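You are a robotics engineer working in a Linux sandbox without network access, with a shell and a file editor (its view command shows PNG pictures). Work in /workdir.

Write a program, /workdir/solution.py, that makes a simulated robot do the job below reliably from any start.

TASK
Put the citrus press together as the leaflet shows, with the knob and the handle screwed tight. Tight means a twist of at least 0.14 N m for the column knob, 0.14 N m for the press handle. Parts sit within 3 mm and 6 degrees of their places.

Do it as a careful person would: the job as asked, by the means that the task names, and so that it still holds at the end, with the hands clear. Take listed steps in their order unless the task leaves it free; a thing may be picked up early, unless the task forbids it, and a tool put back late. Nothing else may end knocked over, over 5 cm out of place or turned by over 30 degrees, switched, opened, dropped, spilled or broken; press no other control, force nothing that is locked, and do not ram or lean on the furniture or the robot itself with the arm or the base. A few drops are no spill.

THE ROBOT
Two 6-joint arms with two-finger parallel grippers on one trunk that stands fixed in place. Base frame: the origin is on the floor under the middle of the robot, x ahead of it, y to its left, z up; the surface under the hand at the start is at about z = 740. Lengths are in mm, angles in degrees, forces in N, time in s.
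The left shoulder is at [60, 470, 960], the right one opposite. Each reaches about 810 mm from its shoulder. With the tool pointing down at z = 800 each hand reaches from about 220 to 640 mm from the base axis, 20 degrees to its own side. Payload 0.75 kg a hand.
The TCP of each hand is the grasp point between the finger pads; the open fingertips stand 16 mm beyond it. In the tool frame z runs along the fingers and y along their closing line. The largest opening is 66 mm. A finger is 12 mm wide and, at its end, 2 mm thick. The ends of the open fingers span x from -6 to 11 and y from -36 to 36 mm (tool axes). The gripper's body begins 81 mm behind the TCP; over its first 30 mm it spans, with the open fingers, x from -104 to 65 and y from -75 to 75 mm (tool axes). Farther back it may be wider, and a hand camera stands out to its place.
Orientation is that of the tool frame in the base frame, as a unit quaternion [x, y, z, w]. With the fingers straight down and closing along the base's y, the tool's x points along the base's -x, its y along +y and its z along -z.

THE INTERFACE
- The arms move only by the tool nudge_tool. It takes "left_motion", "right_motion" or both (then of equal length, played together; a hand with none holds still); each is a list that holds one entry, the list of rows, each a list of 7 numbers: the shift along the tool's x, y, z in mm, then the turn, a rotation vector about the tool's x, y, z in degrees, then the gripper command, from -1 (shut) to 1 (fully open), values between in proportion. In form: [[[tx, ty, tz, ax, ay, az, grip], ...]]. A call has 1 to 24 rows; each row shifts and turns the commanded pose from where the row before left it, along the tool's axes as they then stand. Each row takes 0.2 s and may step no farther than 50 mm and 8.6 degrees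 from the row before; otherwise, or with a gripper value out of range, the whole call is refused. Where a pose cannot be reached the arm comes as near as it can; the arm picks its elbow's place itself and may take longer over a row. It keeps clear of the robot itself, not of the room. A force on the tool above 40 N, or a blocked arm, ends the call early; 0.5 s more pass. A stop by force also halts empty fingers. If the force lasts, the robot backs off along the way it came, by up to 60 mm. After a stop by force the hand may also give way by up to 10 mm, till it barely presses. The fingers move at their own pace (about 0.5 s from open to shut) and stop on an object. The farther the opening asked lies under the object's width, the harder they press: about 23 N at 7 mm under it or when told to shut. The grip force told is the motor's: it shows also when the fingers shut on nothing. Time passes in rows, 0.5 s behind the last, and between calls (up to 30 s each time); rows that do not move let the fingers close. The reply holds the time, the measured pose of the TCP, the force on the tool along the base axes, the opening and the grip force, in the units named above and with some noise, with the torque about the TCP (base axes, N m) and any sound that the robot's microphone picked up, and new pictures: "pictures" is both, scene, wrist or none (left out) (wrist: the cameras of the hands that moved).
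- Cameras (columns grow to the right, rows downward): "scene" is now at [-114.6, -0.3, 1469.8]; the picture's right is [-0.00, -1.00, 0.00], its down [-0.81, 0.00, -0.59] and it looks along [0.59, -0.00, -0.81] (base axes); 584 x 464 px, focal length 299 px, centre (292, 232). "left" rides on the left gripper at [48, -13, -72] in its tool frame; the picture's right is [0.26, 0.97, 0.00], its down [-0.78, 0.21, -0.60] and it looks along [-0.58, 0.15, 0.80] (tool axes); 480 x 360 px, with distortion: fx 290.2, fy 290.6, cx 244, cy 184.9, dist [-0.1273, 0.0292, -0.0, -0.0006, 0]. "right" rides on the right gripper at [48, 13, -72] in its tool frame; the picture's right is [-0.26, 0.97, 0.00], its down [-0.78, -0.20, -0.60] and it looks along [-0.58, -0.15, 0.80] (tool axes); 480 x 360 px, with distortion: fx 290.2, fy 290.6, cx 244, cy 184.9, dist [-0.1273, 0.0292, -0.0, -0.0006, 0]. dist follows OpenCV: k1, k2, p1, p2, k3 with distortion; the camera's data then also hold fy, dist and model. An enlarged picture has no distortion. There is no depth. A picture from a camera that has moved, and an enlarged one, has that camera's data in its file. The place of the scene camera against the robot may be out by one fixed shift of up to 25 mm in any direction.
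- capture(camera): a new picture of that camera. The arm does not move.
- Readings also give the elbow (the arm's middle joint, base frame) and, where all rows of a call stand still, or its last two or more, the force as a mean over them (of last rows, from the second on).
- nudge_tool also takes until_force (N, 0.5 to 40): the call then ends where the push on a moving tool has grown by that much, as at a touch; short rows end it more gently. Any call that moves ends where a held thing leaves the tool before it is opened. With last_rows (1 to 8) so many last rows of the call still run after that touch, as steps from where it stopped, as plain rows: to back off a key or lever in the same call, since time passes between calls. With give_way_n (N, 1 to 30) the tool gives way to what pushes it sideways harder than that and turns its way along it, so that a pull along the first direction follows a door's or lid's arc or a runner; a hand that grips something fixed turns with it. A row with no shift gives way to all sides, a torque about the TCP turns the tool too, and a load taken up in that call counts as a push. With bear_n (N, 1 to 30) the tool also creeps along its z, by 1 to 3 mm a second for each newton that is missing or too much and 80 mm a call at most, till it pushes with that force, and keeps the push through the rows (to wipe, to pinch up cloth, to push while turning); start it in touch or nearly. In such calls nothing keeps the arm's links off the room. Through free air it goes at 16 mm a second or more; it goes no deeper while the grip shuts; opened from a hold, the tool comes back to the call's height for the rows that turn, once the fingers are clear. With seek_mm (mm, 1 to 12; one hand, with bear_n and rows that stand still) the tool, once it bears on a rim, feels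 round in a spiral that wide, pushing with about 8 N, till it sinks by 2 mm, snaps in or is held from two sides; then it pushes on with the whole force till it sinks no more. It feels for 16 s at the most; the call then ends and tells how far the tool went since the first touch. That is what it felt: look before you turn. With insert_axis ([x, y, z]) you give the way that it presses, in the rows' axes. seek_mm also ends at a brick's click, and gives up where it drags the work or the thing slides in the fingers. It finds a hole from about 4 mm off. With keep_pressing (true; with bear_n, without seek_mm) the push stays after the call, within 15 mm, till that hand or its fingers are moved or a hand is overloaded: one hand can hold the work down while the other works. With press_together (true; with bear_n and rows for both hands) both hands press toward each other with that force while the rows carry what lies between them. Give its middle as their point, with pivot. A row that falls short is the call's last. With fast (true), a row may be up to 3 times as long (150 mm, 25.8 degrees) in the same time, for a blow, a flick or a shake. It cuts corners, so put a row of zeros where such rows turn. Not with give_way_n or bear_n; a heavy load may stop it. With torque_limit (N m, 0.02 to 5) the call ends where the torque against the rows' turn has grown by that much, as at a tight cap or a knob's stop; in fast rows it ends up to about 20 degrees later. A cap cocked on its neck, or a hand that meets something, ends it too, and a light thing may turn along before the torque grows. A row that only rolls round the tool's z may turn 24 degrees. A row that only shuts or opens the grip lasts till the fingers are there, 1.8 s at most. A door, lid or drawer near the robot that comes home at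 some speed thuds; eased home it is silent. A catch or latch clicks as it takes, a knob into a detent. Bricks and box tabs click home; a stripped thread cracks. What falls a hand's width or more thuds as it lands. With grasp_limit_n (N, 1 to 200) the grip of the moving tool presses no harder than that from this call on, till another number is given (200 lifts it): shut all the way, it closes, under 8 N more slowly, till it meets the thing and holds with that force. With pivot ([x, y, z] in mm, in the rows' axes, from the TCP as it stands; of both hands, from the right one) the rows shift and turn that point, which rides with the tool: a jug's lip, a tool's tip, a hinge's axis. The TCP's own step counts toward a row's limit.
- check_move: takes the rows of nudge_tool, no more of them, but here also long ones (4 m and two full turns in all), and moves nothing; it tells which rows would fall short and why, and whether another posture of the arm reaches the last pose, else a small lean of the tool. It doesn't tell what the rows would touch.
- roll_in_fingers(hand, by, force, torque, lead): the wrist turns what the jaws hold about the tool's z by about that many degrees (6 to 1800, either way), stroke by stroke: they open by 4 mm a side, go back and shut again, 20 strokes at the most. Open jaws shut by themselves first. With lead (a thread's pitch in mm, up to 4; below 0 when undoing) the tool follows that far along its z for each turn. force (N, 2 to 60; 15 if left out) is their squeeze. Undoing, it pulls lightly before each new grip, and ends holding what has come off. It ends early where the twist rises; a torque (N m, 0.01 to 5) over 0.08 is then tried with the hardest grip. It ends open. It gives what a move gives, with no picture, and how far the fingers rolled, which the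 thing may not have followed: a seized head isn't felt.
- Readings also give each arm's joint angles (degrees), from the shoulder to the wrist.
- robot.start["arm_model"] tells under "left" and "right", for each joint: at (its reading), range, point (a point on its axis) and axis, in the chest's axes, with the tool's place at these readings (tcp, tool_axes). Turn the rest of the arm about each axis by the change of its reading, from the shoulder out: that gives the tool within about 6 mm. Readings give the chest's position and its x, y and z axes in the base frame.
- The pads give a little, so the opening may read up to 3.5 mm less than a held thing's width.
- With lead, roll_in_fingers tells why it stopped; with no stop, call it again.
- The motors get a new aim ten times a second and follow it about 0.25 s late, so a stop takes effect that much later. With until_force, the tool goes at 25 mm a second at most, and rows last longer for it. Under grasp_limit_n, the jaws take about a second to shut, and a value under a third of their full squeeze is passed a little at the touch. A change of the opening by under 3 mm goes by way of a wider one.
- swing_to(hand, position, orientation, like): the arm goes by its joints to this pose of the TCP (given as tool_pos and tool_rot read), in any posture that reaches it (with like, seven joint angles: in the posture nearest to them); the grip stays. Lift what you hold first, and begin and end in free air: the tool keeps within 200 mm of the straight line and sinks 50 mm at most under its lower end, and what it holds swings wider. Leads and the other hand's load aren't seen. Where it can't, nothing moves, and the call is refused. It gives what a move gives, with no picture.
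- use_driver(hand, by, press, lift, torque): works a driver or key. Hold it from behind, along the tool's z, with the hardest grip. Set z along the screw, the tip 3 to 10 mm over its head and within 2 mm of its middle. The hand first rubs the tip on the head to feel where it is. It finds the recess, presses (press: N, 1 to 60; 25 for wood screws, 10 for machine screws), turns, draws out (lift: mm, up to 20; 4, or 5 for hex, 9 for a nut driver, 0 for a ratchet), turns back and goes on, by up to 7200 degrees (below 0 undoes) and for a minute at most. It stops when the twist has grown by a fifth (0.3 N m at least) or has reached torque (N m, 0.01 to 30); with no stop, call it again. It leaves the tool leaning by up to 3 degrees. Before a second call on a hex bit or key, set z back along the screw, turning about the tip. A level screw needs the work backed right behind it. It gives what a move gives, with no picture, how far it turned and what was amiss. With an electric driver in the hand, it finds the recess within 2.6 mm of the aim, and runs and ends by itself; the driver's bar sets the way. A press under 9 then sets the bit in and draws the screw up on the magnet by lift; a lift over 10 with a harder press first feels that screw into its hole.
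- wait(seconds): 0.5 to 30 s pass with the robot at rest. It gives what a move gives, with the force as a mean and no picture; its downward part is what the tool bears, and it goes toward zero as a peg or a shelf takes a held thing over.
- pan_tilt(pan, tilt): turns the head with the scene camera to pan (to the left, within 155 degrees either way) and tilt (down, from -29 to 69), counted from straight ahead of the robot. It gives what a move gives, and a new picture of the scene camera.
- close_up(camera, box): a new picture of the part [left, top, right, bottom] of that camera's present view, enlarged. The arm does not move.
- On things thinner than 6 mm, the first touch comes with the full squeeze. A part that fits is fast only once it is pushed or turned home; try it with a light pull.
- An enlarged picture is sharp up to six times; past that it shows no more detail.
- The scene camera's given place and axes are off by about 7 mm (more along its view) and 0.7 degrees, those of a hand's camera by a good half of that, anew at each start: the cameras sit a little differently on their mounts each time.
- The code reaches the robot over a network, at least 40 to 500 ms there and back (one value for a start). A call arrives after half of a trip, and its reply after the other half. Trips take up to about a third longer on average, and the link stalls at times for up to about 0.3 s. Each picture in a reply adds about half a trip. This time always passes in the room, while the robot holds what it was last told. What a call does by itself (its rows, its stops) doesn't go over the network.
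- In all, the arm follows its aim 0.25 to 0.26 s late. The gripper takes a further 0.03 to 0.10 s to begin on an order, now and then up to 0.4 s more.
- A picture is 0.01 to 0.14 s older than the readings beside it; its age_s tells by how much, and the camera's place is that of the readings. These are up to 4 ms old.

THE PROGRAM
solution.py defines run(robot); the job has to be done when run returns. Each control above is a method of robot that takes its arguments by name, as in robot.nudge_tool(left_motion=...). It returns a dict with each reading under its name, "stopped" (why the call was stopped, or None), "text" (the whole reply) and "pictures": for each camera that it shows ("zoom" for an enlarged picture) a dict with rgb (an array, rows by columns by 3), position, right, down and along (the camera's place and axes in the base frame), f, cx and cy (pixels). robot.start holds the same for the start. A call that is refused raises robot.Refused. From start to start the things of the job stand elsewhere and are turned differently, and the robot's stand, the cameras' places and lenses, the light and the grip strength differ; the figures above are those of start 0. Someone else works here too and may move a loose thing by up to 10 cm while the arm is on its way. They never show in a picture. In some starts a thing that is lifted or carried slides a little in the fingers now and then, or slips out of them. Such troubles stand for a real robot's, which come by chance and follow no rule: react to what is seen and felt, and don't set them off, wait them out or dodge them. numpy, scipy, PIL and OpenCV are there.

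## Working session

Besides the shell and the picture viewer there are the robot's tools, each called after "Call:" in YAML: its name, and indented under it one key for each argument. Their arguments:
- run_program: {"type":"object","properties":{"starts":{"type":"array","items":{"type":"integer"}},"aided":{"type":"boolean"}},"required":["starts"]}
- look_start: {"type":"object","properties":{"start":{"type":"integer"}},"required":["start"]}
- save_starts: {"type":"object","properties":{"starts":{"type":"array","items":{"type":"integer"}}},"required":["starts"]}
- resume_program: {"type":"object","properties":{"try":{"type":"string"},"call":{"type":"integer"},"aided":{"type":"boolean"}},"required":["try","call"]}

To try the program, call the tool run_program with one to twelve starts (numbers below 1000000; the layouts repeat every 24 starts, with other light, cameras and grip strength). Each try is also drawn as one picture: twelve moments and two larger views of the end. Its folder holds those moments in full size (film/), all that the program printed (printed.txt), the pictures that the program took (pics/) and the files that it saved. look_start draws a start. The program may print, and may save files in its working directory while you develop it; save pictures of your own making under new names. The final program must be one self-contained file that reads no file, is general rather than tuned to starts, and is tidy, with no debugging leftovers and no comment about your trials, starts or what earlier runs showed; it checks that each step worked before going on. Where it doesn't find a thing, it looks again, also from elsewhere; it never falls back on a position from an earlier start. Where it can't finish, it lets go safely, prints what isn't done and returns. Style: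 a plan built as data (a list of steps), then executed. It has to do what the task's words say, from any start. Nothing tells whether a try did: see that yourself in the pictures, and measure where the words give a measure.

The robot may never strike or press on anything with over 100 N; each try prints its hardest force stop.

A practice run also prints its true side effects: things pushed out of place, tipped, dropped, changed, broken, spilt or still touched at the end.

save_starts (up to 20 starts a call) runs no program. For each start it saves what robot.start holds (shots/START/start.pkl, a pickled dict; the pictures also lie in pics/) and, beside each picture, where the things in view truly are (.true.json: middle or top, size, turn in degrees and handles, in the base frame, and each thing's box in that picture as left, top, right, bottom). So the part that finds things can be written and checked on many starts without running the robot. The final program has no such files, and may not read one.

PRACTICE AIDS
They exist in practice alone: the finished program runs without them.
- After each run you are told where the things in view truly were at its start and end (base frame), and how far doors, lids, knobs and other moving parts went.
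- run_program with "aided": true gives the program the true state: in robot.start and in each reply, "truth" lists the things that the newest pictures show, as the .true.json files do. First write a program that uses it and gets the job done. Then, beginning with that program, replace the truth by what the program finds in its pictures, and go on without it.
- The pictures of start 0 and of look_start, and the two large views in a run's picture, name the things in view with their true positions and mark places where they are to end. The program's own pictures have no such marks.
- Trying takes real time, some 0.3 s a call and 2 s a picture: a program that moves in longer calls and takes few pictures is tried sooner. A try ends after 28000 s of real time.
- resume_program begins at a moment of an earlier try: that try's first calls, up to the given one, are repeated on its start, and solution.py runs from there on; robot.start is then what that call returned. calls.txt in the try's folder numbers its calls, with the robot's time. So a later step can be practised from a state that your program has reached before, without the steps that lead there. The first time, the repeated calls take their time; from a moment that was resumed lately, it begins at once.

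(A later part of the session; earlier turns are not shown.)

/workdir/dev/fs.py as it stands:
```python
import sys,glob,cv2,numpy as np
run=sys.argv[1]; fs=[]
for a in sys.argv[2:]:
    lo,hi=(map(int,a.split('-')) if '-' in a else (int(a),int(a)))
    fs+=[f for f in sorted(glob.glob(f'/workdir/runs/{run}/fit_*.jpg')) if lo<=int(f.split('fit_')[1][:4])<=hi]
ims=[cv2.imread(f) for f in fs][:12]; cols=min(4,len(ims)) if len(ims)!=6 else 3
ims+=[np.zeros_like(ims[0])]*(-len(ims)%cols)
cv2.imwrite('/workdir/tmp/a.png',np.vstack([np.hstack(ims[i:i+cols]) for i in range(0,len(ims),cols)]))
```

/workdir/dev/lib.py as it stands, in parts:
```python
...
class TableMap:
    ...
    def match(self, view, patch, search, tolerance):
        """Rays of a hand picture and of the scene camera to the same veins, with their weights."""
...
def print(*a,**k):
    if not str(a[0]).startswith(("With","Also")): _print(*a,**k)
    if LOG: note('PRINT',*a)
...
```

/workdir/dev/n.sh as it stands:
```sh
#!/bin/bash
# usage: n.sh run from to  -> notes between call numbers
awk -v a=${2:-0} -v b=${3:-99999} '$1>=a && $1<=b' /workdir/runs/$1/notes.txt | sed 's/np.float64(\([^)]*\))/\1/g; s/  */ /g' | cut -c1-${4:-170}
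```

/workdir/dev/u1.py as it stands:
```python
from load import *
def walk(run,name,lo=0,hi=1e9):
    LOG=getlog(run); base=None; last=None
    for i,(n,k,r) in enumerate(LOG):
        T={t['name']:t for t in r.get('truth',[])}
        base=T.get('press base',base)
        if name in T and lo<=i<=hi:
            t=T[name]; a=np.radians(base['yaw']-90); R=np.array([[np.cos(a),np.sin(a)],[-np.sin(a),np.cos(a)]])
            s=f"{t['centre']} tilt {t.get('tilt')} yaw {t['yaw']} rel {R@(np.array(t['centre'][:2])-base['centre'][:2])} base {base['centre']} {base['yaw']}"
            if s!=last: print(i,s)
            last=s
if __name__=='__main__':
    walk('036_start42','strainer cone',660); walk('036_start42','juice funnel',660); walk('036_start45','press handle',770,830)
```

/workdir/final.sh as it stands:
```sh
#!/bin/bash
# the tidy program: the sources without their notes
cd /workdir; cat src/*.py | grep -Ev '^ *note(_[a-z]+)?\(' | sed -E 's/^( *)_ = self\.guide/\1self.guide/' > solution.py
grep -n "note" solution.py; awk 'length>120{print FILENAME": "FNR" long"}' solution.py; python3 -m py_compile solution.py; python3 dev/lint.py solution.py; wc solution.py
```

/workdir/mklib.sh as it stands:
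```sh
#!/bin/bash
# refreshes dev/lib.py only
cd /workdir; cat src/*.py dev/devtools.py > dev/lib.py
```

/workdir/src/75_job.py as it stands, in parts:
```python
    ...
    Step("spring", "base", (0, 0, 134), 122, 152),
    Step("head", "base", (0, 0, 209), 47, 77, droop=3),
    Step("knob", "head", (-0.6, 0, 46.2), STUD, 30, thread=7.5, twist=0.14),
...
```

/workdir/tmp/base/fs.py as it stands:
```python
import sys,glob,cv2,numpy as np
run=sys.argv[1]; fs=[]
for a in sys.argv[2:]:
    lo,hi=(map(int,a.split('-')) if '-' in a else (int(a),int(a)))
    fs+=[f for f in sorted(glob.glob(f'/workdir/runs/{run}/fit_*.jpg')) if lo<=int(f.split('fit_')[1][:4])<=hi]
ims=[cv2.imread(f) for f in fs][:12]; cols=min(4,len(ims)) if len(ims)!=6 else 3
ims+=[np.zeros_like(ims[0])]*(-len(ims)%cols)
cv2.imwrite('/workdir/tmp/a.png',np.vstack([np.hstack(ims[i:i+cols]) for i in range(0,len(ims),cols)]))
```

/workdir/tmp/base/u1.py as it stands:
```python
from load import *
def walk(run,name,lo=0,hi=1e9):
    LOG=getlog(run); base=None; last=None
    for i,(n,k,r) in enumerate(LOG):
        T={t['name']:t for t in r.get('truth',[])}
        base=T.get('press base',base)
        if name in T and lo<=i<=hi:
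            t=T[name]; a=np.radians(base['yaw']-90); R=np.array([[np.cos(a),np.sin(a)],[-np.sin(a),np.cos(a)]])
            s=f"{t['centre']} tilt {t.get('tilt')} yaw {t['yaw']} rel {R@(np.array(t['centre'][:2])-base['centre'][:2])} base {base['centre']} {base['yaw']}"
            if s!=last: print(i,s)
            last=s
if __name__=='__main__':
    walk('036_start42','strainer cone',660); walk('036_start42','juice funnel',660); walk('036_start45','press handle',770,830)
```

```bash
cd /workdir; sed -i 's/47, 77, droop=3/47, 77, droop=2/' src/75_job.py; ./mklib.sh; ./final.sh; diff tmp/bak/solution_035.py solution.py
```

```text
1153:        """The view with the arms' state noted and its camera's true pose."""
unused local patch in adjust
unused local search in adjust
unused local tolerance in adjust
unused local table in adjust
unused local good in adjust
unused local x in lathe
unused local a in lathe
unused local outline in slab
unused local centre in slab
unused local height in slab
unused local sections in finger
unused local k in finger
unused local gap in arm_pieces
unused local reach in find_edges
unused local step in spots
unused local traits in __init__
unused local rest in find
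unused local gap in finger_points
unused local part in free
unused local at in tools
unused local rests in free_stances
unused local cost in free_stances
unused local fitness in free_stances
unused local name in others
unused local point in sight
unused local span in sight
unused local arm in mount
unused local arm in screw
unused global finger
unused global run
  2233  13212 110757 solution.py
89a90,95
> def attitude(T):
>     """How far a thing is tilted, and toward which of its sides."""
>     x, y, z = T[2, :3]
>     return np.degrees([np.arccos(np.clip(z, -1, 1)), np.arctan2(-y, -x)])
> 
> 
752c758
<     "head": Looks(("green", "steel"), ((0, 0), (128.4, 85), (128.4, -85)), range(0, 360, 6)),
---
>     "head": Looks(("green", "steel"), ((0, 0), (128.4, 85), (128.4, -85), (173.6, 180)), range(0, 360, 6)),
1094c1100,1101
<             self.play([self.aim_for(q, np.zeros(6)) for q in run[1 - len(run) % 2::2]])
---
>             stops = [self.joints, *run[1 - len(run) % 2::2]]
>             self.play([self.aim_for(q, np.clip(q - last, -1, 1)) for last, q in itertools.pairwise(stops)])
1230a1238,1242
>     def like(self, pose, near):
>         """Of the poses in which it is the same as in the given one, that which is turned least against another."""
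>         poses = pose @ self.alike
>         return poses[np.linalg.norm(to_twist(inverse(near) @ poses)[:, 3:], axis=1).argmin()]
> 
1273c1285,1286
<     Part("spring", ROUND, [Pinch((0, 0, z), 35.4, cost=cost) for z, cost in ((42, 0), (58, 0.2))],
---
>     Part("spring", ROUND, [Pinch((0, 0, 42), 35.4), Pinch((0, 0, 58), 35.4, cost=0.2),
>                            Pinch((0, 0, 62), 35.4, cost=3.0, spare=5, depths=(2, 12), makeshift=True)],
1278c1291
<          rests=LOOKS["head"].rests, leans=((35, 90), (35, 270))),
---
>          rests=LOOKS["head"].rests[:3], leans=((35, 90), (35, 270))),
1280c1293,1294
<                          Pinch((0, 0, 5), 23.6, cost=1.5, spare=13, depths=(10,), makeshift=True)],
---
>                          Pinch((0, 0, 5), 23.6, cost=1.5, spare=13, depths=(10,), makeshift=True),
>                          Pinch((0, 0, 14.3), 28.7, cost=4.0, spare=7, depths=(6, 10), bank=90, makeshift=True)],
1282c1296,1297
<     Part("handle", ROUND, [Pinch((0, 0, z), 26, cost=cost) for z, cost in ((55, 0), (78, 0.1))]),
---
>     Part("handle", ROUND, [Pinch((0, 0, 55), 26), Pinch((0, 0, 78), 26, cost=0.1),
>                            Pinch((0, 0, 7), 17.9, cost=3.0, depths=(10,), makeshift=True)]),
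1437,1439c1452,1455
<             self.checked[key] = Hold(self.stances[s], side, self.grips[k], self.part.alike[m // 2], path)
<             reached = np.isfinite(path).all()
<             self.cost[key] += space.crowding([path[4], *path], self.grips[k].opening) if reached else np.inf
---
>             grip = self.grips[k]
>             self.checked[key] = Hold(self.stances[s], side, grip, self.part.alike[m // 2], path)
>             able = np.isfinite(path).all() and np.isfinite(space.crowding(path[4::2], grip.width))
>             self.cost[key] += space.crowding([path[4], *path], grip.opening) if able else np.inf
1766,1767c1782,1783
< SWINGS = about("y", np.r_[-84:-30:12, 36:90:12])
< SINKS = shift(z=-np.arange(14, 60, 14))     # and how far down, in the room
---
> SWINGS = about("y", np.arange(-84, 85, 12))
> SINKS = shift(z=-np.arange(0, 57, 7))       # and how far down, in the room
1790,1792c1806,1807
<         part = PARTS[step.part]
<         twists = to_twist(inverse(self.place(step)) @ self.where(self.things[step.part]) @ inverse(part.alike))
<         twist = twists[np.linalg.norm(twists[:, 3:], axis=1).argmin()]
---
>         part, place = PARTS[step.part], self.place(step)
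>         twist = to_twist(inverse(place) @ part.like(self.where(self.things[step.part]), place))
1809a1825,1827
>             if not holds:
>                 aside = free_stances(part, [attitude(thing.pose)], self.table, self.others(step.part))
>                 holds, cost = Holds(part, part.grips, [start, *aside], spaces).carries(len(aside))
1836c1854
<         gripped = inverse(arm.pose) @ thing.pose
---
>         stood, gripped = thing.pose, inverse(arm.pose) @ thing.pose
1842c1860
<                 self.lower(thing, tool @ thing.pose)
---
>                 self.put_back(thing, stood, tool)
1844a1863,1870
>     def put_back(self, thing, stood, tool):
>         """Lower a thing that has slid in the fingers: as it stood if the hand has room for that, else as it hangs."""
>         side, arm = thing.holder, self.arms[thing.holder]
>         goal = PARTS[thing.name].like(stood, self.where(thing))
>         q = arm.chain.solve(goal @ inverse(thing.pose), arm.joints)
>         able = np.isfinite(q).all() and self.space(side, thing.name).crowding([q], self.grips[side].opening) < np.inf
>         self.lower(thing, goal if able else tool @ thing.pose)
> 
1866c1892
<         far = [*SWINGS @ before, *inverse(arm.pose) @ SINKS @ arm.pose @ before]
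---
>         far = [swing @ sunk for swing in SWINGS for sunk in inverse(arm.pose) @ SINKS @ arm.pose @ before]
1949c1975
<         """Measure a part together with the thing that it goes on, and tell how well the pictures bear it out."""
---
>         """Measure a part together with the thing that it goes on, and tell how well the pictures bear out each."""
1959c1985,2002
<         return min(likeness(edges[thing]), 2 * likeness(edges[support]))
---
>         return likeness(edges[thing]), 2 * likeness(edges[support])
> 
>     def enter(self, step, turn, cameras):
>         """Feel with a held part for the mouth of its place; tells how high over that it has come in."""
>         thing, depth = self.things[step.part], max(step.mouth - 9, step.thread - 3)
>         for aside in PROBES:
>             over, near, inside = (self.place(step) @ shift(*aside, height + step.droop) @ turn
>                                   for height in (step.mouth + 8, step.mouth + 4, depth))
>             self.guide(thing, over)
>             before, _ = self.sight(step, cameras, (8, 4, 2))
>             self.guide(thing, near)
>             self.guide(thing, inside, 4, learn=False)
>             after, _ = self.sight(step, cameras, (8, 4, 2))
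>             if after < 0.55 * before and not step.loose:
>                 raise Trouble(f"the {step.part} seems to have slid in the fingers")
>             if self.misfit(step)[2] < max(depth + 4.5, step.thread + 2.5):
>                 return depth
>         raise Trouble(f"the {step.part} does not go on")
1971,1975c2014
< 
<         def over(height, aside=(0, 0)):
<             return self.place(step) @ shift(*aside, height) @ hold.turn
< 
<         if self.sight(step, cameras, (16, 8, 4, 2)) < CLEAR:
---
>         if min(self.sight(step, cameras, (16, 8, 4, 2))) < CLEAR:
1977,1987c2016
<         depth = max(step.mouth - 9, step.thread - 3)
<         for aside in PROBES:
<             self.guide(thing, over(step.mouth + 8, aside))
<             self.sight(step, cameras, (8, 4, 2))
<             self.guide(thing, over(step.mouth + 4, aside))
<             self.guide(thing, over(depth, aside), 4, learn=False)
<             self.sight(step, cameras, (8, 4, 2))
<             if self.misfit(step)[2] < max(depth + 4.5, step.thread + 2.5):
<                 break
<         else:
<             raise Trouble(f"the {step.part} does not go on")
---
>         height = self.enter(step, hold.turn, cameras)
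1989,1990c2018,2019
<             self.centre(thing, over(0))
<         elif not step.thread and not self.slide(thing, -3 - depth, over(depth)):
---
>             self.centre(thing, self.place(step) @ hold.turn)
>         elif not step.thread and not self.slide(thing, -3 - height, self.place(step) @ shift(z=height) @ hold.turn):
1998c2027
<         score = self.sight(step, cameras, (12, 6, 3, 2))
---
>         score = min(self.sight(step, cameras, (12, 6, 3, 2)))
2028c2057
<         if self.sight(step, cameras, (16, 8, 4, 2)) < CLEAR:
---
>         if min(self.sight(step, cameras, (16, 8, 4, 2))) < CLEAR:
2083,2084c2112
<         part, (x, y, z) = PARTS[thing.name], self.where(thing)[2, :3]
<         as_held = [np.degrees([np.arccos(np.clip(z, -1, 1)), np.arctan2(-y, -x)])]
---
>         part, as_held = PARTS[thing.name], [attitude(self.where(thing))]
2178a2207
>     droop: float = 0.0      # by how much its weight draws the arm down
2184c2213
<     Step("sleeve", "base", (0, 0, 16), 240, 264),
---
>     Step("sleeve", "base", (0, 0, 16), 240, 270),
2186c2215
<     Step("bracket", "base", (0, 0, 106), 150, 174),
---
>     Step("bracket", "base", (0, 0, 106), 150, 180),
2189,2190c2218,2219
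<     Step("spring", "base", (0, 0, 134), 122, 146),
<     Step("head", "base", (0, 0, 209), 47, 71),
---
>     Step("spring", "base", (0, 0, 134), 122, 152),
>     Step("head", "base", (0, 0, 209), 47, 77, droop=2),
```

```bash
cd /workdir; cp solution.py tmp/bak/solution_040.py; cp -r src tmp/bak/src_040; for r in 038_start37 034_start37 033_start64 039_start37 039_start64; do echo == $r; dev/n.sh $r 100 330 120 | grep -E "in hand|PRINT|PLAN" | head -9; done; cd dev; python3 -c "
from u1 import *
walk('039_start37','press head',124,140)
walk('039_start64','press head',124,150)
"; sed -n 128,137p ../runs/039_start37/calls.txt | cut -c1-200
```

```text
== 038_start37
112 225s PLAN sleeve L60w36 0.1 [ 55.5 51.5 82.2 -85.7 -39.7 55.8]
131 256s in hand [ 0.6 0.6 -0.2 -0. -0. -0.1]
138 266s in hand [-0.7 -0.4 -0.1 -0.3 -0.6 -0.2]
187 346s PLAN cup L18w57 0.3 [ 37.7 35.2 95. 4.1 32.1 -11. ]
205 370s in hand [ 0.5 0.9 -0.4 1.2 -0.1 1.7]
210 376s in hand [ 0.1 0. -0. 0.5 -0.1 1.6]
259 448s PLAN bracket L54w42 1.7 [ 6.7 61.5 62.3 60.7 67.7 -116.5]
275 471s in hand [ 0. 0.1 0. -0.1 0. -0.1]
281 483s in hand [-0.3 0. 0. 0. -0.1 -0. ]
== 034_start37
113 250s PLAN sleeve L60w36 0.1 [ 55.5 51.5 82.3 -85.6 -39.3 56. ]
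133 284s in hand [ 0.3 0.5 -0.1 -0.2 0. -0.3]
140 293s in hand [-0.5 -0.4 -0.3 0.9 -1.7 0.3]
189 369s PLAN cup L18w57 0.3 [37.9 35.3 95. 2.3 31.9 -7.2]
206 393s in hand [-0.1 0.8 -0.3 1. -0.2 2. ]
211 399s in hand [ 0.1 0.1 0.1 0.6 -0.1 1.3]
260 473s PLAN bracket L54w42 1.6 [ 6.6 61.6 62.2 60.6 67.6 -116.5]
276 500s in hand [ 0.1 -0.2 -0.3 0. 0. 0.1]
282 514s in hand [-0.1 -0.4 -0.2 -0.1 -0.3 -0. ]
== 033_start64
115 258s PLAN sleeve L72w36 0.8 [ 60.1 52.1 85.2 8.4 -29.8 -6.4]
134 290s in hand [ 0. -0.3 -0.1 -0.4 0.5 -0.3]
140 303s in hand [-0.4 0.2 0.1 -0. -0.5 -0.1]
204 422s PLAN cup R36w57 0.4 [27.7 49.3 74.6 43.8 56.4 77.3]
220 445s in hand [ 0.1 -0.1 -0.1 0.6 -0.2 -1.1]
223 451s PRINT With the cup: the right arm stopped: injected drop.
231 458s PRINT Also, the cup is not in the hand.
244 478s PRINT With the cup: the cup is not at its place.
328 686s PRINT With the cup: the cup is nowhere to be seen.
== 039_start37
112 214s PLAN head L54w22 0.1 [ 37.8 45.1 94.9 -35.3 84.9 152.5]
130 240s in hand [ 0.5 -0.7 -2. -1.8 -0.3 1.3]
135 249s in hand [ 50.8 -0.5 -12.1 -1.5 45.4 -0.4]
135 249s PRINT the hand has no room to put the head down
139 258s in hand [-0.2 -0.8 -7. 0.1 -0. 0.5]
140 264s PRINT the hand has no room to put the head down
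144 266s in hand [ 0.5 0.2 6.4 -0.2 -0.3 -0.2]
145 268s PRINT the hand has no room to put the head down
149 270s in hand [ 0.4 -0.3 0.2 -0. 0.2 0.2]
== 039_start64
112 209s PLAN head L60w22 0.8 [ 19.5 34.6 131.5 46. -50.1 -11.3]
131 236s in hand [-3.2 0. -4.7 0.8 0.5 0.3]
138 257s in hand [ 0.1 0.1 -6.8 0.1 0.2 1.2]
140 257s in hand [51.7 -0.4 -4.9 -0. 37.9 -0.1]
147 283s in hand [ -0.3 0.4 6.1 -0.5 -65.6 0.1]
147 283s PRINT the head keeps sliding in the fingers
151 291s in hand [-0.9 -0.2 -1.4 -0.3 1.1 0.2]
152 300s PRINT the hand has no room to put the head down
156 302s in hand [ 6.4 0.3 8.7 0.2 -0.1 0.5]
124 [395.0, 342.0, 768.0] tilt 0 yaw 6.0 rel [  36. -326.] base [431.0, 16.0, 874.0] -90.0
125 [395.0, 342.0, 793.0] tilt 0 yaw 6.0 rel [  36. -326.] base [431.0, 16.0, 874.0] -90.0
126 [394.0, 343.0, 820.0] tilt 0 yaw 6.0 rel [  37. -327.] base [431.0, 16.0, 874.0] -90.0
131 [434.0, 17.0, 1046.0] tilt 2 yaw -90.0 rel [-3. -1.] base [431.0, 16.0, 874.0] -90.0
132 [434.0, 16.0, 1047.0] tilt 1 yaw -90.0 rel [-3.  0.] base [431.0, 16.0, 874.0] -90.0
133 [434.0, 16.0, 1048.0] tilt 1 yaw -90.0 rel [-3.  0.] base [431.0, 16.0, 874.0] -90.0
136 [434.0, 16.0, 1050.0] tilt 1 yaw -90.0 rel [-3.  0.] base [431.0, 16.0, 874.0] -90.0
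137 [434.0, 16.0, 1049.0] tilt 1 yaw -90.0 rel [-3.  0.] base [431.0, 16.0, 874.0] -90.0
124 [490.0, 430.0, 768.0] tilt 0 yaw -70.0 rel [  61. -410.] base [551.0, 20.0, 874.0] -90.0
126 [489.0, 430.0, 792.0] tilt 0 yaw -70.0 rel [  62. -410.] base [551.0, 20.0, 874.0] -90.0
127 [489.0, 429.0, 821.0] tilt 0 yaw -70.0 rel [  62. -409.] base [551.0, 20.0, 874.0] -90.0
128 [488.0, 429.0, 821.0] tilt 0 yaw -70.0 rel [  63. -409.] base [551.0, 20.0, 874.0] -90.0
129 [489.0, 429.0, 821.0] tilt 0 yaw -70.0 rel [  62. -409.] base [551.0, 20.0, 874.0] -90.0
132 [589.0, 195.0, 910.0] tilt 26 yaw -100.0 rel [ -38. -175.] base [551.0, 20.0, 874.0] -90.0
133 [525.0, 195.0, 850.0] tilt 34 yaw -96.0 rel [  26. -175.] base [551.0, 20.0, 874.0] -90.0
134 [559.0, 19.0, 1039.0] tilt 1 yaw -90.0 rel [-8.  1.] base [551.0, 20.0, 874.0] -90.0
135 [560.0, 19.0, 1044.0] tilt 1 yaw -90.0 rel [-9.  1.] base [551.0, 20.0, 874.0] -90.0
136 [560.0, 19.0, 1045.0] tilt 1 yaw -90.0 rel [-9.  1.] base [551.0, 20.0, 874.0] -90.0
139 [560.0, 19.0, 1047.0] tilt 1 yaw -90.0 rel [-9.  1.] base [551.0, 20.0, 874.0] -90.0
141 [487.0, -154.0, 1024.0] tilt 27 yaw -146.0 rel [ 64. 174.] base [551.0, 20.0, 874.0] -90.0
142 [511.0, -153.0, 1111.0] tilt 51 yaw -142.0 rel [ 40. 173.] base [551.0, 20.0, 874.0] -90.0
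143 [579.0, 19.0, 1067.0] tilt 50 yaw -88.0 rel [-28.   1.] base [551.0, 20.0, 874.0] -90.0
144 [578.0, 21.0, 1078.0] tilt 50 yaw -88.0 rel [-27.  -1.] base [551.0, 20.0, 874.0] -90.0
145 [578.0, 21.0, 1079.0] tilt 50 yaw -88.0 rel [-27.  -1.] base [551.0, 20.0, 874.0] -90.0
148 [577.0, 21.0, 1083.0] tilt 50 yaw -88.0 rel [-26.  -1.] base [551.0, 20.0, 874.0] -90.0
128 239.5 s wait
129 239.6 s capture
130 239.8 s close_up
131 246.7 s nudge_tool
132 247.5 s swing_to
133 248.6 s wait
134 248.7 s capture
135 248.8 s close_up
136 256.4 s swing_to
137 257.5 s wait
```

```bash
cd /workdir; cat > dev/p6.py <<'E'
import re,sys,glob
def show(run,lo,hi):
    for l in open(f'runs/{run}/notes.txt'):
        c=l.split()[0]
        if c.isdigit() and lo<=int(c)<=hi:
            m=re.match(r'(\d+) \S+ refit (\w+) \[(.*)\] like (.*)',l.strip())
            if m:
                s=[int(x) for x in m[3].split(',')]; k=max(range(len(s)),key=s.__getitem__)
                print(m[1],m[2],'n',len(s),'first',s[0],'best',s[k],'at',k,'top',sorted(s)[::-1][:5],m[4])
            else: print(re.sub(r'\s+',' ',l)[:130])
show('039_start37',128,150); print(); show('039_start64',128,152)
E
python3 dev/p6.py; ls runs/039_start37/fit_013*; python3 dev/fs.py 039_start37 130 135 139
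```

```text
130 head n 1 first 46 best 46 at 0 top [46] 16/54
130 head n 9 first 46 best 46 at 0 top [46, 43, 42, 42, 38] 15/51
130 240s in hand [ 0.5 -0.7 -2. -1.8 -0.3 1.3] 
130 240s bring [ 63. 32.1 72.4 -56.4 58.4 87.9] [ 63. 29.7 61.7 -50.8 66.3 75.9] 
135 head n 1 first 35 best 35 at 0 top [35] 22/42
135 head n 9 first 35 best 35 at 0 top [35, 31, 26, 26, 24] 24/45
135 head n 136 first 36 best 39 at 107 top [39, 39, 36, 35, 28] 0/38
135 249s in hand [ 50.8 -0.5 -12.1 -1.5 45.4 -0.4] 
135 249s PRINT the hand has no room to put the head down 
139 head n 1 first 24 best 24 at 0 top [24] 0/24
139 head n 9 first 28 best 33 at 7 top [33, 28, 23, 23, 19] 0/30
139 head n 136 first 33 best 33 at 0 top [33, 25, 24, 24, 23] 0/34
139 258s in hand [-0.2 -0.8 -7. 0.1 -0. 0.5] 
140 264s ROUND (3, []) True 
140 264s PRINT the hand has no room to put the head down 
144 head n 1 first 40 best 40 at 0 top [40] 0/33
144 head n 9 first 40 best 41 at 8 top [41, 40, 34, 26, 16] 0/38
144 266s in hand [ 0.5 0.2 6.4 -0.2 -0.3 -0.2] 
145 268s ROUND (3, []) True 
145 268s PRINT the hand has no room to put the head down 
149 head n 1 first 37 best 37 at 0 top [37] 0/37
149 head n 9 first 35 best 35 at 0 top [35, 35, 27, 24, 23] 0/35
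149 head n 136 first 35 best 37 at 64 top [37, 35, 35, 29, 23] 0/37
149 270s in hand [ 0.4 -0.3 0.2 -0. 0.2 0.2] 
150 278s ROUND (3, []) True 
150 278s PRINT the hand has no room to put the head down 

131 head n 1 first 36 best 36 at 0 top [36] 7/20
131 head n 9 first 37 best 38 at 7 top [38, 37, 35, 32, 29] 2/33
131 head n 136 first 39 best 39 at 0 top [39, 36, 30, 22, 19] 1/33
131 236s in hand [-3.2 0. -4.7 0.8 0.5 0.3] 
131 236s bring [ 54.2 47.9 48.4 -59.2 56.6 77.4] [ 54.3 48.5 32.6 -52.1 65.3 63. ] 
138 head n 1 first 30 best 30 at 0 top [30] 5/18
138 head n 9 first 29 best 34 at 7 top [34, 29, 25, 25, 21] 1/36
138 head n 136 first 36 best 36 at 0 top [36, 30, 28, 27, 25] 1/37
138 257s in hand [ 0.1 0.1 -6.8 0.1 0.2 1.2] 
138 257s bring [ 53.8 49.2 46.8 -59.1 56.4 78. ] [ 53.8 50.1 30.3 -51.9 65.3 63.4] 
140 head n 1 first 13 best 13 at 0 top [13] 1/37
140 head n 9 first 22 best 29 at 8 top [29, 28, 23, 22, 19] 6/30
140 head n 136 first 29 best 35 at 99 top [35, 35, 32, 29, 22] 0/34
140 257s in hand [51.7 -0.4 -4.9 -0. 37.9 -0.1] 
140 257s bring [ 56. 50.2 59.8 68.5 -63.5 -61.5] [ 56. 45. 54.4 73.9 -60.1 -72.9] 
147 head n 1 first 8 best 8 at 0 top [8] 17/0
147 head n 9 first 11 best 29 at 8 top [29, 22, 15, 11, 10] 36/0
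147 head n 136 first 17 best 35 at 11 top [35, 35, 34, 34, 34] 17/56
147 283s in hand [ -0.3 0.4 6.1 -0.5 -65.6 0.1] 
147 283s PRINT the head keeps sliding in the fingers 
151 head n 1 first 34 best 34 at 0 top [34] 10/44
151 head n 9 first 35 best 35 at 0 top [35, 35, 35, 35, 31] 19/48
151 head n 136 first 37 best 37 at 0 top [37, 36, 34, 34, 33] 19/57
151 291s in hand [-0.9 -0.2 -1.4 -0.3 1.1 0.2] 
152 300s ROUND (3, []) False 
152 300s PRINT the hand has no room to put the head down 
runs/039_start37/fit_0130_0.jpg
runs/039_start37/fit_0130_1.jpg
runs/039_start37/fit_0135_0.jpg
runs/039_start37/fit_0135_1.jpg
runs/039_start37/fit_0139_0.jpg
runs/039_start37/fit_0139_1.jpg
```

View /workdir/tmp/a.png

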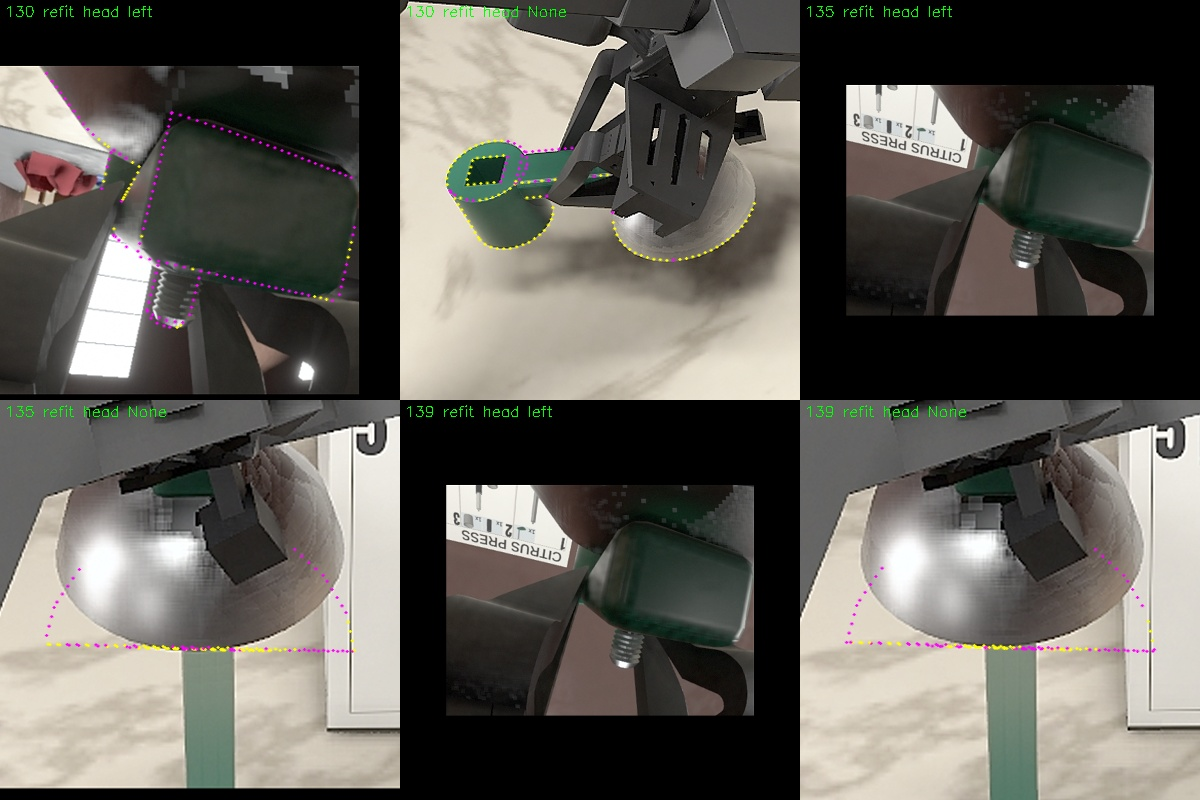

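```bash
cd /workdir; cat > dev/p7.py <<'E'
import re,sys,glob
import numpy as np
rows=[]
for f in sorted(glob.glob('runs/03[1-9]_*/notes.txt')):
    L=[re.sub(r'\s+',' ',l).strip() for l in open(f)]
    for i,l in enumerate(L):
        m=re.match(r'(\d+) \S+ in hand \[(.*)\]',l)
        if not m: continue
        d=np.array([float(x) for x in m[2].split()]); st=[]; j=i-1
        while (r:=re.match(m[1]+r' \S+ refit (\w+) \[(.*)\] like (.*)',L[j])):
            st.insert(0,([int(x) for x in r[2].split(',')],r[3])); name=r[1]; j-=1
        if not st: continue
        rows.append((f.split('/')[1],int(m[1]),name,d,st))
print(len(rows),'stages',np.bincount([len(r[4]) for r in rows]))
np.set_printoptions(precision=0,suppress=True)
for run,c,name,d,st in rows:
    if len(st)>1 and (np.linalg.norm(d[:3])>4 or np.linalg.norm(d[3:5])>5):
        print(run[2:],c,name,d,' | '.join(f'{s[0]}>{max(s)} {k}' for s,k in st))
E
python3 dev/p7.py
```

```text
1410 stages [   0 1036  280   94]
1_start11 275 bracket [ 0. -0.  0.  0. -6.  0.] 25>25 25/24 | 52>62 36/75
1_start11 493 spring [ -0.   1.  -1. -29.  -1. -32.] 41>41 48/0 | 42>48 49/0
1_start11 617 head [-3.  1.  3. -1.  5. -0.] 48>48 27/19 | 48>49 27/20
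1_start14 649 head [ 2.  0.  6. -1. -3. -0.] 46>46 31/43 | 47>47 24/45
1_start17 857 spring [ -2.  -2.   0. -44.  -1.  -5.] 43>43 43/39 | 42>45 49/41
1_start23 662 head [ 1.  0.  4. -2. -8.  0.] 25>25 11/26 | 31>41 12/27
1_start5 492 spring [  0.   1.  -2. -52.  -0. -71.] 49>49 41/46 | 50>51 41/50
1_start5 574 head [-0.  4.  1. -4.  1. -3.] 34>34 14/41 | 35>35 22/43 | 33>33 14/42
1_start7 494 spring [  0.   1.  -1. -31.  -0. -33.] 47>47 39/54 | 46>51 40/57
1_start7 499 spring [ 2.  0.  4.  3. -2.  3.] 31>31 28/32 | 31>41 38/37
1_start8 456 spring [ 2. -2. -2. 61.  0. 68.] 42>42 36/44 | 44>49 45/48
1_start9 548 spring [ 0.  1. -1.  6. -0.  7.] 46>46 41/33 | 47>47 44/35
3_start50 524 spring [  1.   0.  -1. -41.   0. -19.] 50>50 37/48 | 48>50 43/52
3_start50 867 handle [ 2.  1.  9. -0. 14. -2.] 34>34 32/34 | 49>67 64/64
3_start52 497 spring [-0. -0.  0. -5. -1. -4.] 44>44 46/1 | 43>43 50/2
3_start54 676 spring [12.  0.  7.  2.  0.  1.] 27>27 23/29 | 26>38 25/24 | 37>49 48/43
3_start58 645 spring [  3.  -1.  -2.  76.   1. 102.] 31>31 26/27 | 30>43 48/41
3_start60 577 spring [  1.   0.  -2. -87.  -0. -96.] 43>43 31/45 | 47>52 47/53
3_start60 707 head [ 1. -0.  5. -0. -3. -0.] 50>50 39/39 | 49>49 39/42
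3_start60 722 head [-1. -1.  1.  0. 10.  0.] 21>21 21/12 | 46>48 34/33
3_start61 513 spring [22.  0. 18. -1.  1. -0.] 23>23 25/2 | 24>24 22/1 | 22>37 38/17
3_start61 526 spring [ 1.  0. -1.  7. -0.  5.] 45>45 44/43 | 43>43 42/43
3_start61 532 spring [-1. -0. -1. -6.  4. -4.] 36>36 34/35 | 35>39 33/40 | 43>43 38/37
3_start63 475 spring [   2.    1.   -2. -145.    2. -104.] 42>42 30/43 | 44>51 40/51
3_start64 941 spring [-0.  1.  1. 79. -1. 36.] 49>49 36/51 | 48>50 47/51
3_start64 1022 head [ 6.  0.  2.  0. -6. -1.] 15>15 2/9 | 20>29 11/29 | 31>31 16/30
3_start64 1310 head [-4.  4. -6. -3. -9. -2.] 22>22 20/17 | 39>39 19/38 | 42>42 16/46
3_start64 1449 head [ 3.  0.  1.  1. -6. -1.] 16>16 14/10 | 19>47 27/30
3_start64 1563 knob [ 1.  1. -2.  1. -6. -1.] 47>47 49/0 | 46>47 48/0
3_start64 1568 knob [-0. -0.  2. -2.  6.  0.] 42>42 45/0 | 45>45 48/0
3_start68 528 spring [ -0.   0.  -1. -35.  -0. -32.] 47>47 37/58 | 47>56 44/58
3_start68 736 knob [ 1. -0. -4. -2.  6. -1.] 36>36 14/20 | 30>37 30/22 | 33>33 39/23
3_start68 878 knob [-1.  0. -2.  0. -6.  0.] 43>43 46/0 | 43>43 44/0
3_start69 649 head [-13.  -1.  12.  -0.  -1.   0.] 24>24 13/14 | 63>64 47/38
3_start70 594 spring [ 1. -0. -1. 73.  1. 52.] 46>46 30/50 | 46>55 37/55
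3_start70 600 spring [ 2. -0. -0.  5. -3.  3.] 45>45 44/47 | 46>46 46/49
3_start70 714 head [ 5.  1.  3.  0. -0. -2.] 16>16 5/4 | 20>30 19/16 | 30>30 22/18
4_start33 515 bracket [ 2. -1.  1. -2. -8. -2.] 28>28 13/21 | 52>60 30/43
4_start33 720 spring [-1. -0. -4.  0. -0.  0.] 32>32 30/27 | 34>45 37/29
4_start33 726 spring [-2.  0.  4.  3.  2.  4.] 42>42 35/35 | 41>41 31/35
4_start36 283 bracket [  4.  -2.  -5.   4. -20.   3.] 17>17 19/9 | 21>33 10/22 | 33>33 9/27
4_start36 550 spring [ -1.   0.  -1. -61.  -1. -68.] 42>42 34/47 | 45>50 40/56
4_start37 349 funnel [ 4.  0.  6. -1.  7. -0.] 31>31 33/8 | 30>55 51/12
4_start37 711 head [ 3. -0.  5.  0.  6.  1.] 45>45 40/0 | 46>47 44/0
4_start39 583 bracket [ 3. -0. -6. -4.  0. -1.] 32>32 8/25 | 32>32 11/34 | 32>32 8/33
4_start39 647 bracket [-7.  0. 10. -0. -7. -1.] 31>31 11/23 | 32>40 37/37 | 35>38 28/33
4_start39 654 bracket [ 5.  0. -7. -0.  7.  2.] 37>37 28/31 | 37>41 14/20
4_start39 659 bracket [-0.  0. -4.  0.  0. -1.] 42>42 16/22 | 42>45 21/59
4_start39 693 bracket [-1.  0. -4.  0.  0.  0.] 44>44 15/21 | 46>47 24/66
4_start41 728 spring [-0. -0. -0. 78. -0. 46.] 39>39 32/51 | 48>51 43/49
4_start43 128 sleeve [ -0.   0.  -1. -52.   1. -30.] 49>49 60/0 | 49>51 59/0
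6_start24 168 sleeve [25.  1.  9.  3. -9. -4.] 20>20 27/0 | 25>26 28/0 | 26>37 21/0
6_start25 195 sleeve [  3.  -1.  -4.  -3. -24.   0.] 23>23 13/9 | 23>62 47/14
6_start25 710 spring [ 5.  0.  0.  3. -5. -0.] 32>32 23/33 | 34>42 26/36
6_start29 131 sleeve [13. -0. 10. -0.  0. -0.] 36>36 25/24 | 58>58 26/55
6_start29 697 spring [ 2.  1.  4.  1. -2.  1.] 34>34 32/35 | 34>41 37/36
6_start29 908 knob [ 3. -0.  3. -0. -0. -0.] 46>46 23/39 | 44>46 42/31
6_start29 973 handle [ 2. -1.  5. -0.  0. -1.] 38>38 27/18 | 45>65 54/42
6_start32 810 spring [ 1. -1. -0. 28.  0. 32.] 50>50 47/53 | 49>51 49/52
6_start33 702 head [ 4.  1. -1.  0. -2. -1.] 29>29 18/13 | 41>43 31/24
6_start35 624 spring [ -1.   1.   1. -29.  -0. -33.] 37>37 40/0 | 37>39 43/0 | 38>38 44/0
6_start42 712 spring [ -1.   1.  -0. -28.  -0. -38.] 46>46 46/40 | 48>50 46/37
6_start45 574 spring [  -0.   -0.   -1. -110.   -0.  -80.] 43>43 30/50 | 44>55 43/59
6_start45 799 handle [ 29.   1.   7.  -1. -11.   3.] 16>16 16/7 | 26>29 14/8 | 28>32 38/14
7_start45 802 handle [ 26.  -0.   4.   2. -28.  -0.] 20>20 11/8 | 24>31 24/12 | 31>63 59/36
8_start24 225 cup [-12.  -0.  21.   2.  11.   2.] 18>18 11/9 | 19>75 50/54
8_start24 654 spring [   2.    2.    6.   89.    3. -105.] 47>47 46/30 | 44>50 50/34
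8_start24 786 spring [-0.  0.  2. 78.  0. 46.] 49>49 37/54 | 51>52 43/51
8_start24 856 head [-0. -2. -5.  0.  0. -0.] 43>43 24/52 | 43>44 4/19
8_start24 995 knob [  4.  -0.  -1.  -0. -23.   0.] 48>48 34/25 | 48>49 30/29
8_start24 1001 knob [-2.  0.  4. -0. 24.  0.] 45>45 45/0 | 44>44 47/0
8_start24 1006 knob [  3.   0.  -0.   0. -24.   0.] 42>42 46/0 | 41>42 19/2
8_start24 1011 knob [  3.   0.  -0.  -0. -12.   0.] 44>44 47/0 | 44>44 40/0
8_start24 1016 knob [  3.   0.  -0.   0. -13.  -0.] 44>44 49/0 | 44>44 42/0
8_start24 1026 knob [-1.  0.  0. -0. 11. -0.] 41>41 45/0 | 41>41 44/0
8_start24 1031 knob [  3.  -0.  -0.  -0. -23.  -0.] 46>46 25/2 | 45>47 19/4
8_start24 1036 knob [  6.  -0.  -0.   0. -25.   1.] 42>42 47/0 | 42>43 33/0
8_start24 1041 knob [  2.   0.  -0.   0. -11.   0.] 44>44 48/0 | 44>44 44/0
8_start24 1051 knob [-2.  0. -0.  0. 11. -0.] 40>40 42/2 | 40>40 39/2
8_start24 1056 knob [  2.  -0.  -0.  -0. -11.  -0.] 44>44 49/0 | 44>44 45/0
8_start24 1061 knob [  4.   1.  -0.   2. -24.   1.] 39>39 42/3 | 39>40 41/5 | 39>40 27/0
8_start24 1066 knob [  3.  -0.  -1.  -1. -12.  -0.] 40>40 41/2 | 40>41 35/4
8_start26 501 spring [   2.    1.   -3. -133.    0. -120.] 25>25 28/0 | 25>44 47/0
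8_start26 563 spring [ -1.   1.   1. 124.   1.  56.] 42>42 29/58 | 42>54 47/57
8_start26 570 spring [ 6. -0.  1.  2. -4.  1.] 30>30 24/31 | 33>49 46/44
8_start28 853 knob [  2.   0.  -0.   0. -13.   0.] 42>42 45/0 | 41>43 45/0
8_start28 858 knob [  1.   0.  -0.   0. -11.  -0.] 43>43 29/8 | 43>44 27/11
8_start30 949 knob [-3.  0.  1.  1. 24. -1.] 35>35 38/0 | 35>35 32/0 | 36>36 39/0
8_start34 524 spring [-1.  1.  6. -0.  2. -2.] 39>39 43/0 | 42>43 50/0
8_start34 529 spring [ 0. -0. -6.  1. -2.  1.] 49>49 42/45 | 52>55 41/61
8_start36 491 spring [ 0. -1. -0. 69.  0. 61.] 43>43 36/49 | 46>54 47/57
8_start36 497 spring [-1.  0.  9.  0.  1. -0.] 39>39 25/46 | 39>50 45/52
8_start36 544 spring [ 2. -1. -1. 67.  2. 58.] 50>50 43/53 | 50>52 46/55
8_start37 511 spring [ 2. -1. -0. 99. -1. 91.] 31>31 36/0 | 34>46 47/0
8_start40 557 spring [-0. -0.  0. -6.  1. -2.] 45>45 49/37 | 49>49 43/43
8_start40 562 spring [-0. -0.  0. -9.  0. -4.] 47>47 48/40 | 48>48 48/44
8_start40 753 knob [  3.   0.  -0.  -1. -24.   1.] 46>46 48/33 | 47>48 41/37
8_start43 655 spring [ -0.   1.  -0. -30.  -0. -33.] 48>48 40/42 | 49>49 45/48
8_start43 853 knob [  2.   1.  -0.   0. -12.  -0.] 47>47 51/0 | 47>47 48/0
8_start46 556 spring [ 4. -0.  2. -3.  1. -1.] 47>47 27/57 | 48>57 39/54
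8_start46 567 spring [ 7.  1. 17. -1. -7. -0.] 30>30 26/32 | 29>34 31/34 | 33>39 35/41
8_start46 572 spring [-2.  0.  3. -1.  5. -2.] 38>38 28/35 | 41>41 26/38
8_start46 813 knob [  2.  -1.  -1.  -0. -12.   1.] 43>43 49/0 | 43>44 44/0
9_start37 135 head [ 51.  -0. -12.  -2.  45.  -0.] 35>35 22/42 | 35>35 24/45 | 36>39 0/38
9_start37 139 head [-0. -1. -7.  0. -0.  0.] 24>24 0/24 | 28>33 0/30 | 33>33 0/34
9_start37 144 head [ 0.  0.  6. -0. -0. -0.] 40>40 0/33 | 40>41 0/38
9_start37 154 head [ 1. -0.  5.  0. -0.  0.] 33>33 0/34 | 40>40 0/38 | 33>41 0/28
9_start37 159 head [-2.  0. -7. -0. -0. -0.] 42>42 0/39 | 34>40 0/37
9_start37 169 head [-1.  0. -7.  0.  0. -0.] 43>43 0/41 | 31>44 0/44
9_start37 174 head [-1.  4.  0.  6.  0. -1.] 40>40 0/47 | 44>44 1/29
9_start64 131 head [-3.  0. -5.  1.  0.  0.] 36>36 7/20 | 37>38 2/33 | 39>39 1/33
9_start64 138 head [ 0.  0. -7.  0.  0.  1.] 30>30 5/18 | 29>34 1/36 | 36>36 1/37
9_start64 140 head [52. -0. -5. -0. 38. -0.] 13>13 1/37 | 22>29 6/30 | 29>35 0/34
9_start64 147 head [ -0.   0.   6.  -0. -66.   0.] 8>8 17/0 | 11>29 36/0 | 17>35 17/56
9_start64 156 head [ 6.  0.  9.  0. -0.  0.] 35>35 16/49 | 35>36 9/27 | 37>37 18/45
```

```bash
cd /workdir; cat dev/u6.py; cat dev/dry.py; cat dev/load.py | head -40; for r in 039_start37 039_start64 037_start45 036_start24 033_start61 033_start64 038_start24 033_start54 034_start36; do ls -la runs/$r/log.stream 2>&1 | awk '{print $5,$9}'; done
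```

```text
from load import *
import lib
def bench_at(run,call,state):
    f=open(f'/workdir/runs/{run}/log.stream','rb'); i=-1; b=None; views=[]; tr={}; first={}; poses={}
    while i<call:
        n,k,r=pickle.load(f); i+=1
        if b is None: b=restore(Fake(r),f'/workdir/runs/{run}/state_{state}.pkl'); rig=b.rig
        if 'left_tool_pos' in r:
            for a in rig.arms.values(): a.read(r)
            poses[i]={s:a.pose for s,a in rig.arms.items()}
        for t in r.get('truth',[]): tr[NAMES.get(t['name'])]=t
        if i>call-2:
            for cam,p in r.get('pictures',{}).items(): views.append(rig.placed(View(p),k['camera']))
    return b,views,tr,poses
CASES=[('036_start45',799,'knob_on','handle','right',793),('036_start24',168,'start','sleeve',None,None),('036_start25',195,'start','sleeve',None,None),('036_start29',131,'start','sleeve',None,None)]
if __name__=='__main__':
    run,call,state,name,side,gripped=CASES[0]
    b,views,tr,poses=bench_at(run,call,state); print(tr[name],[v.side for v in views])
    th=b.things[name]; th.pose=shift(544,-360,TABLE); before=inverse(poses[gripped][side])@th.pose; th.holder=side; arm=b.arms[side]
    res=[]
    for sink in range(0,60,14):
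        row=[]
        for sw in range(-48,49,12):
            p=about('y',sw)@inverse(arm.pose)@shift(z=-sink)@arm.pose@before; t=time.time()
            s=b.refit(th,views,(3,3,4,5),[p],(16,8,4,2)); W=b.where(th); res.append((s,th.pose,b.middle(th),angle_between(W[:3,2],np.array([0,0,1.])))); row.append(f'{s:.2f}')
        print(sink,*row,round(time.time()-t,2))
    for s,p,m,t in sorted(res,key=lambda r:-r[0])[:6]: print(round(s,2),m,round(t),to_twist(p@inverse(before)))
"""run the present solution.py against a log till the calls part ways"""
import sys,importlib.util,os
spec=importlib.util.spec_from_file_location('sol','/workdir/solution.py'); S=importlib.util.module_from_spec(spec); sys.modules['sol']=S; spec.loader.exec_module(S)
from load import getlog
L=getlog(sys.argv[1]); N=int(sys.argv[2])
class Stop(BaseException): pass
class R:
    class Refused(Exception): pass
    start=L[0][2]; i=0
    def __getattr__(s,name):
        def f(**k):
            if s.i>=N or s.i+1>=len(L) or L[s.i+1][0]!=name: print('parted at',s.i,name); raise Stop
            s.i+=1; return L[s.i][2]
        return f
os.system('rm -rf /workdir/tmp/rep'); os.makedirs('/workdir/tmp/rep'); os.chdir('/workdir/tmp/rep')
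try: S.run(R())
except Stop: pass
import pickle,sys,time,os,glob
sys.path.insert(0,'/workdir/dev'); sys.path.insert(0,'/workdir')
from lib import *
from tools_mont import montage
np.set_printoptions(precision=2,suppress=True,linewidth=170)
class Fake:
    def __init__(s,start): s.start=start
def getlog(run):
    f=(glob.glob(f'/workdir/runs/{run}/log.*') or glob.glob(f'/workdir/runs/{run}*/log.*'))[0]; h=open(f,'rb')
    if f.endswith('pkl'): return pickle.load(h)
    out=[]
    while h.peek(1): out.append(pickle.load(h))
    return out
def load(run,calibrate=True):
    LOG=getlog(run); run=os.path.basename(glob.glob(f'/workdir/runs/{run}*')[0])
    rig=Rig(Fake(LOG[0][2])); cal=rig.calibration
    scene=[];looks=[];truth={}
    for i,(n,k,r) in enumerate(LOG):
        if 'left_tool_pos' in r:
            for a in rig.arms.values(): a.read(r)
        for t in r.get('truth',[]): truth.setdefault(t['name'],t)
        if n=='start': continue
        for cam,p in r.get('pictures',{}).items():
            v=View(p); v.index=i; v.kind=cam
            if cam=='zoom': cam=k['camera']
            if cam!='scene': looks.append(v)
            elif v.kind=='zoom': scene.append(v)
            rig.placed(v,cam)
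    f=f'/workdir/runs/{run}/cal.npy'
    if calibrate and os.path.exists(f): cal.assume(np.load(f))
    elif calibrate:
        t=time.time(); g=cal.adjust(scene[:3],looks[:50] if run.startswith('004') else looks[:12 if run<'008' else 16]); np.save(f,cal.errors); print(run,g,round(time.time()-t,1),'s')
    for v in scene+looks: cal.place(v)
    return cal,scene,looks,truth
def trace(run,side):
    """per call: commanded joints per row and reading after"""
    LOG=getlog(run); rig=Rig(Fake(LOG[0][2])); a=rig.arms[side]; aim=a.reading; out=[]
    for i,(n,k,r) in enumerate(LOG):
        aims=None
        if n=='swing_to' and k['hand']==side: aim=np.array(k['like'])[JOINTS]; aims=[aim]
34306968 runs/039_start37/log.stream
36994783 runs/039_start64/log.stream
22025033 runs/037_start45/log.stream
131105951 runs/036_start24/log.stream
No directory
No directory
272733786 runs/038_start24/log.stream
No directory
No directory
```

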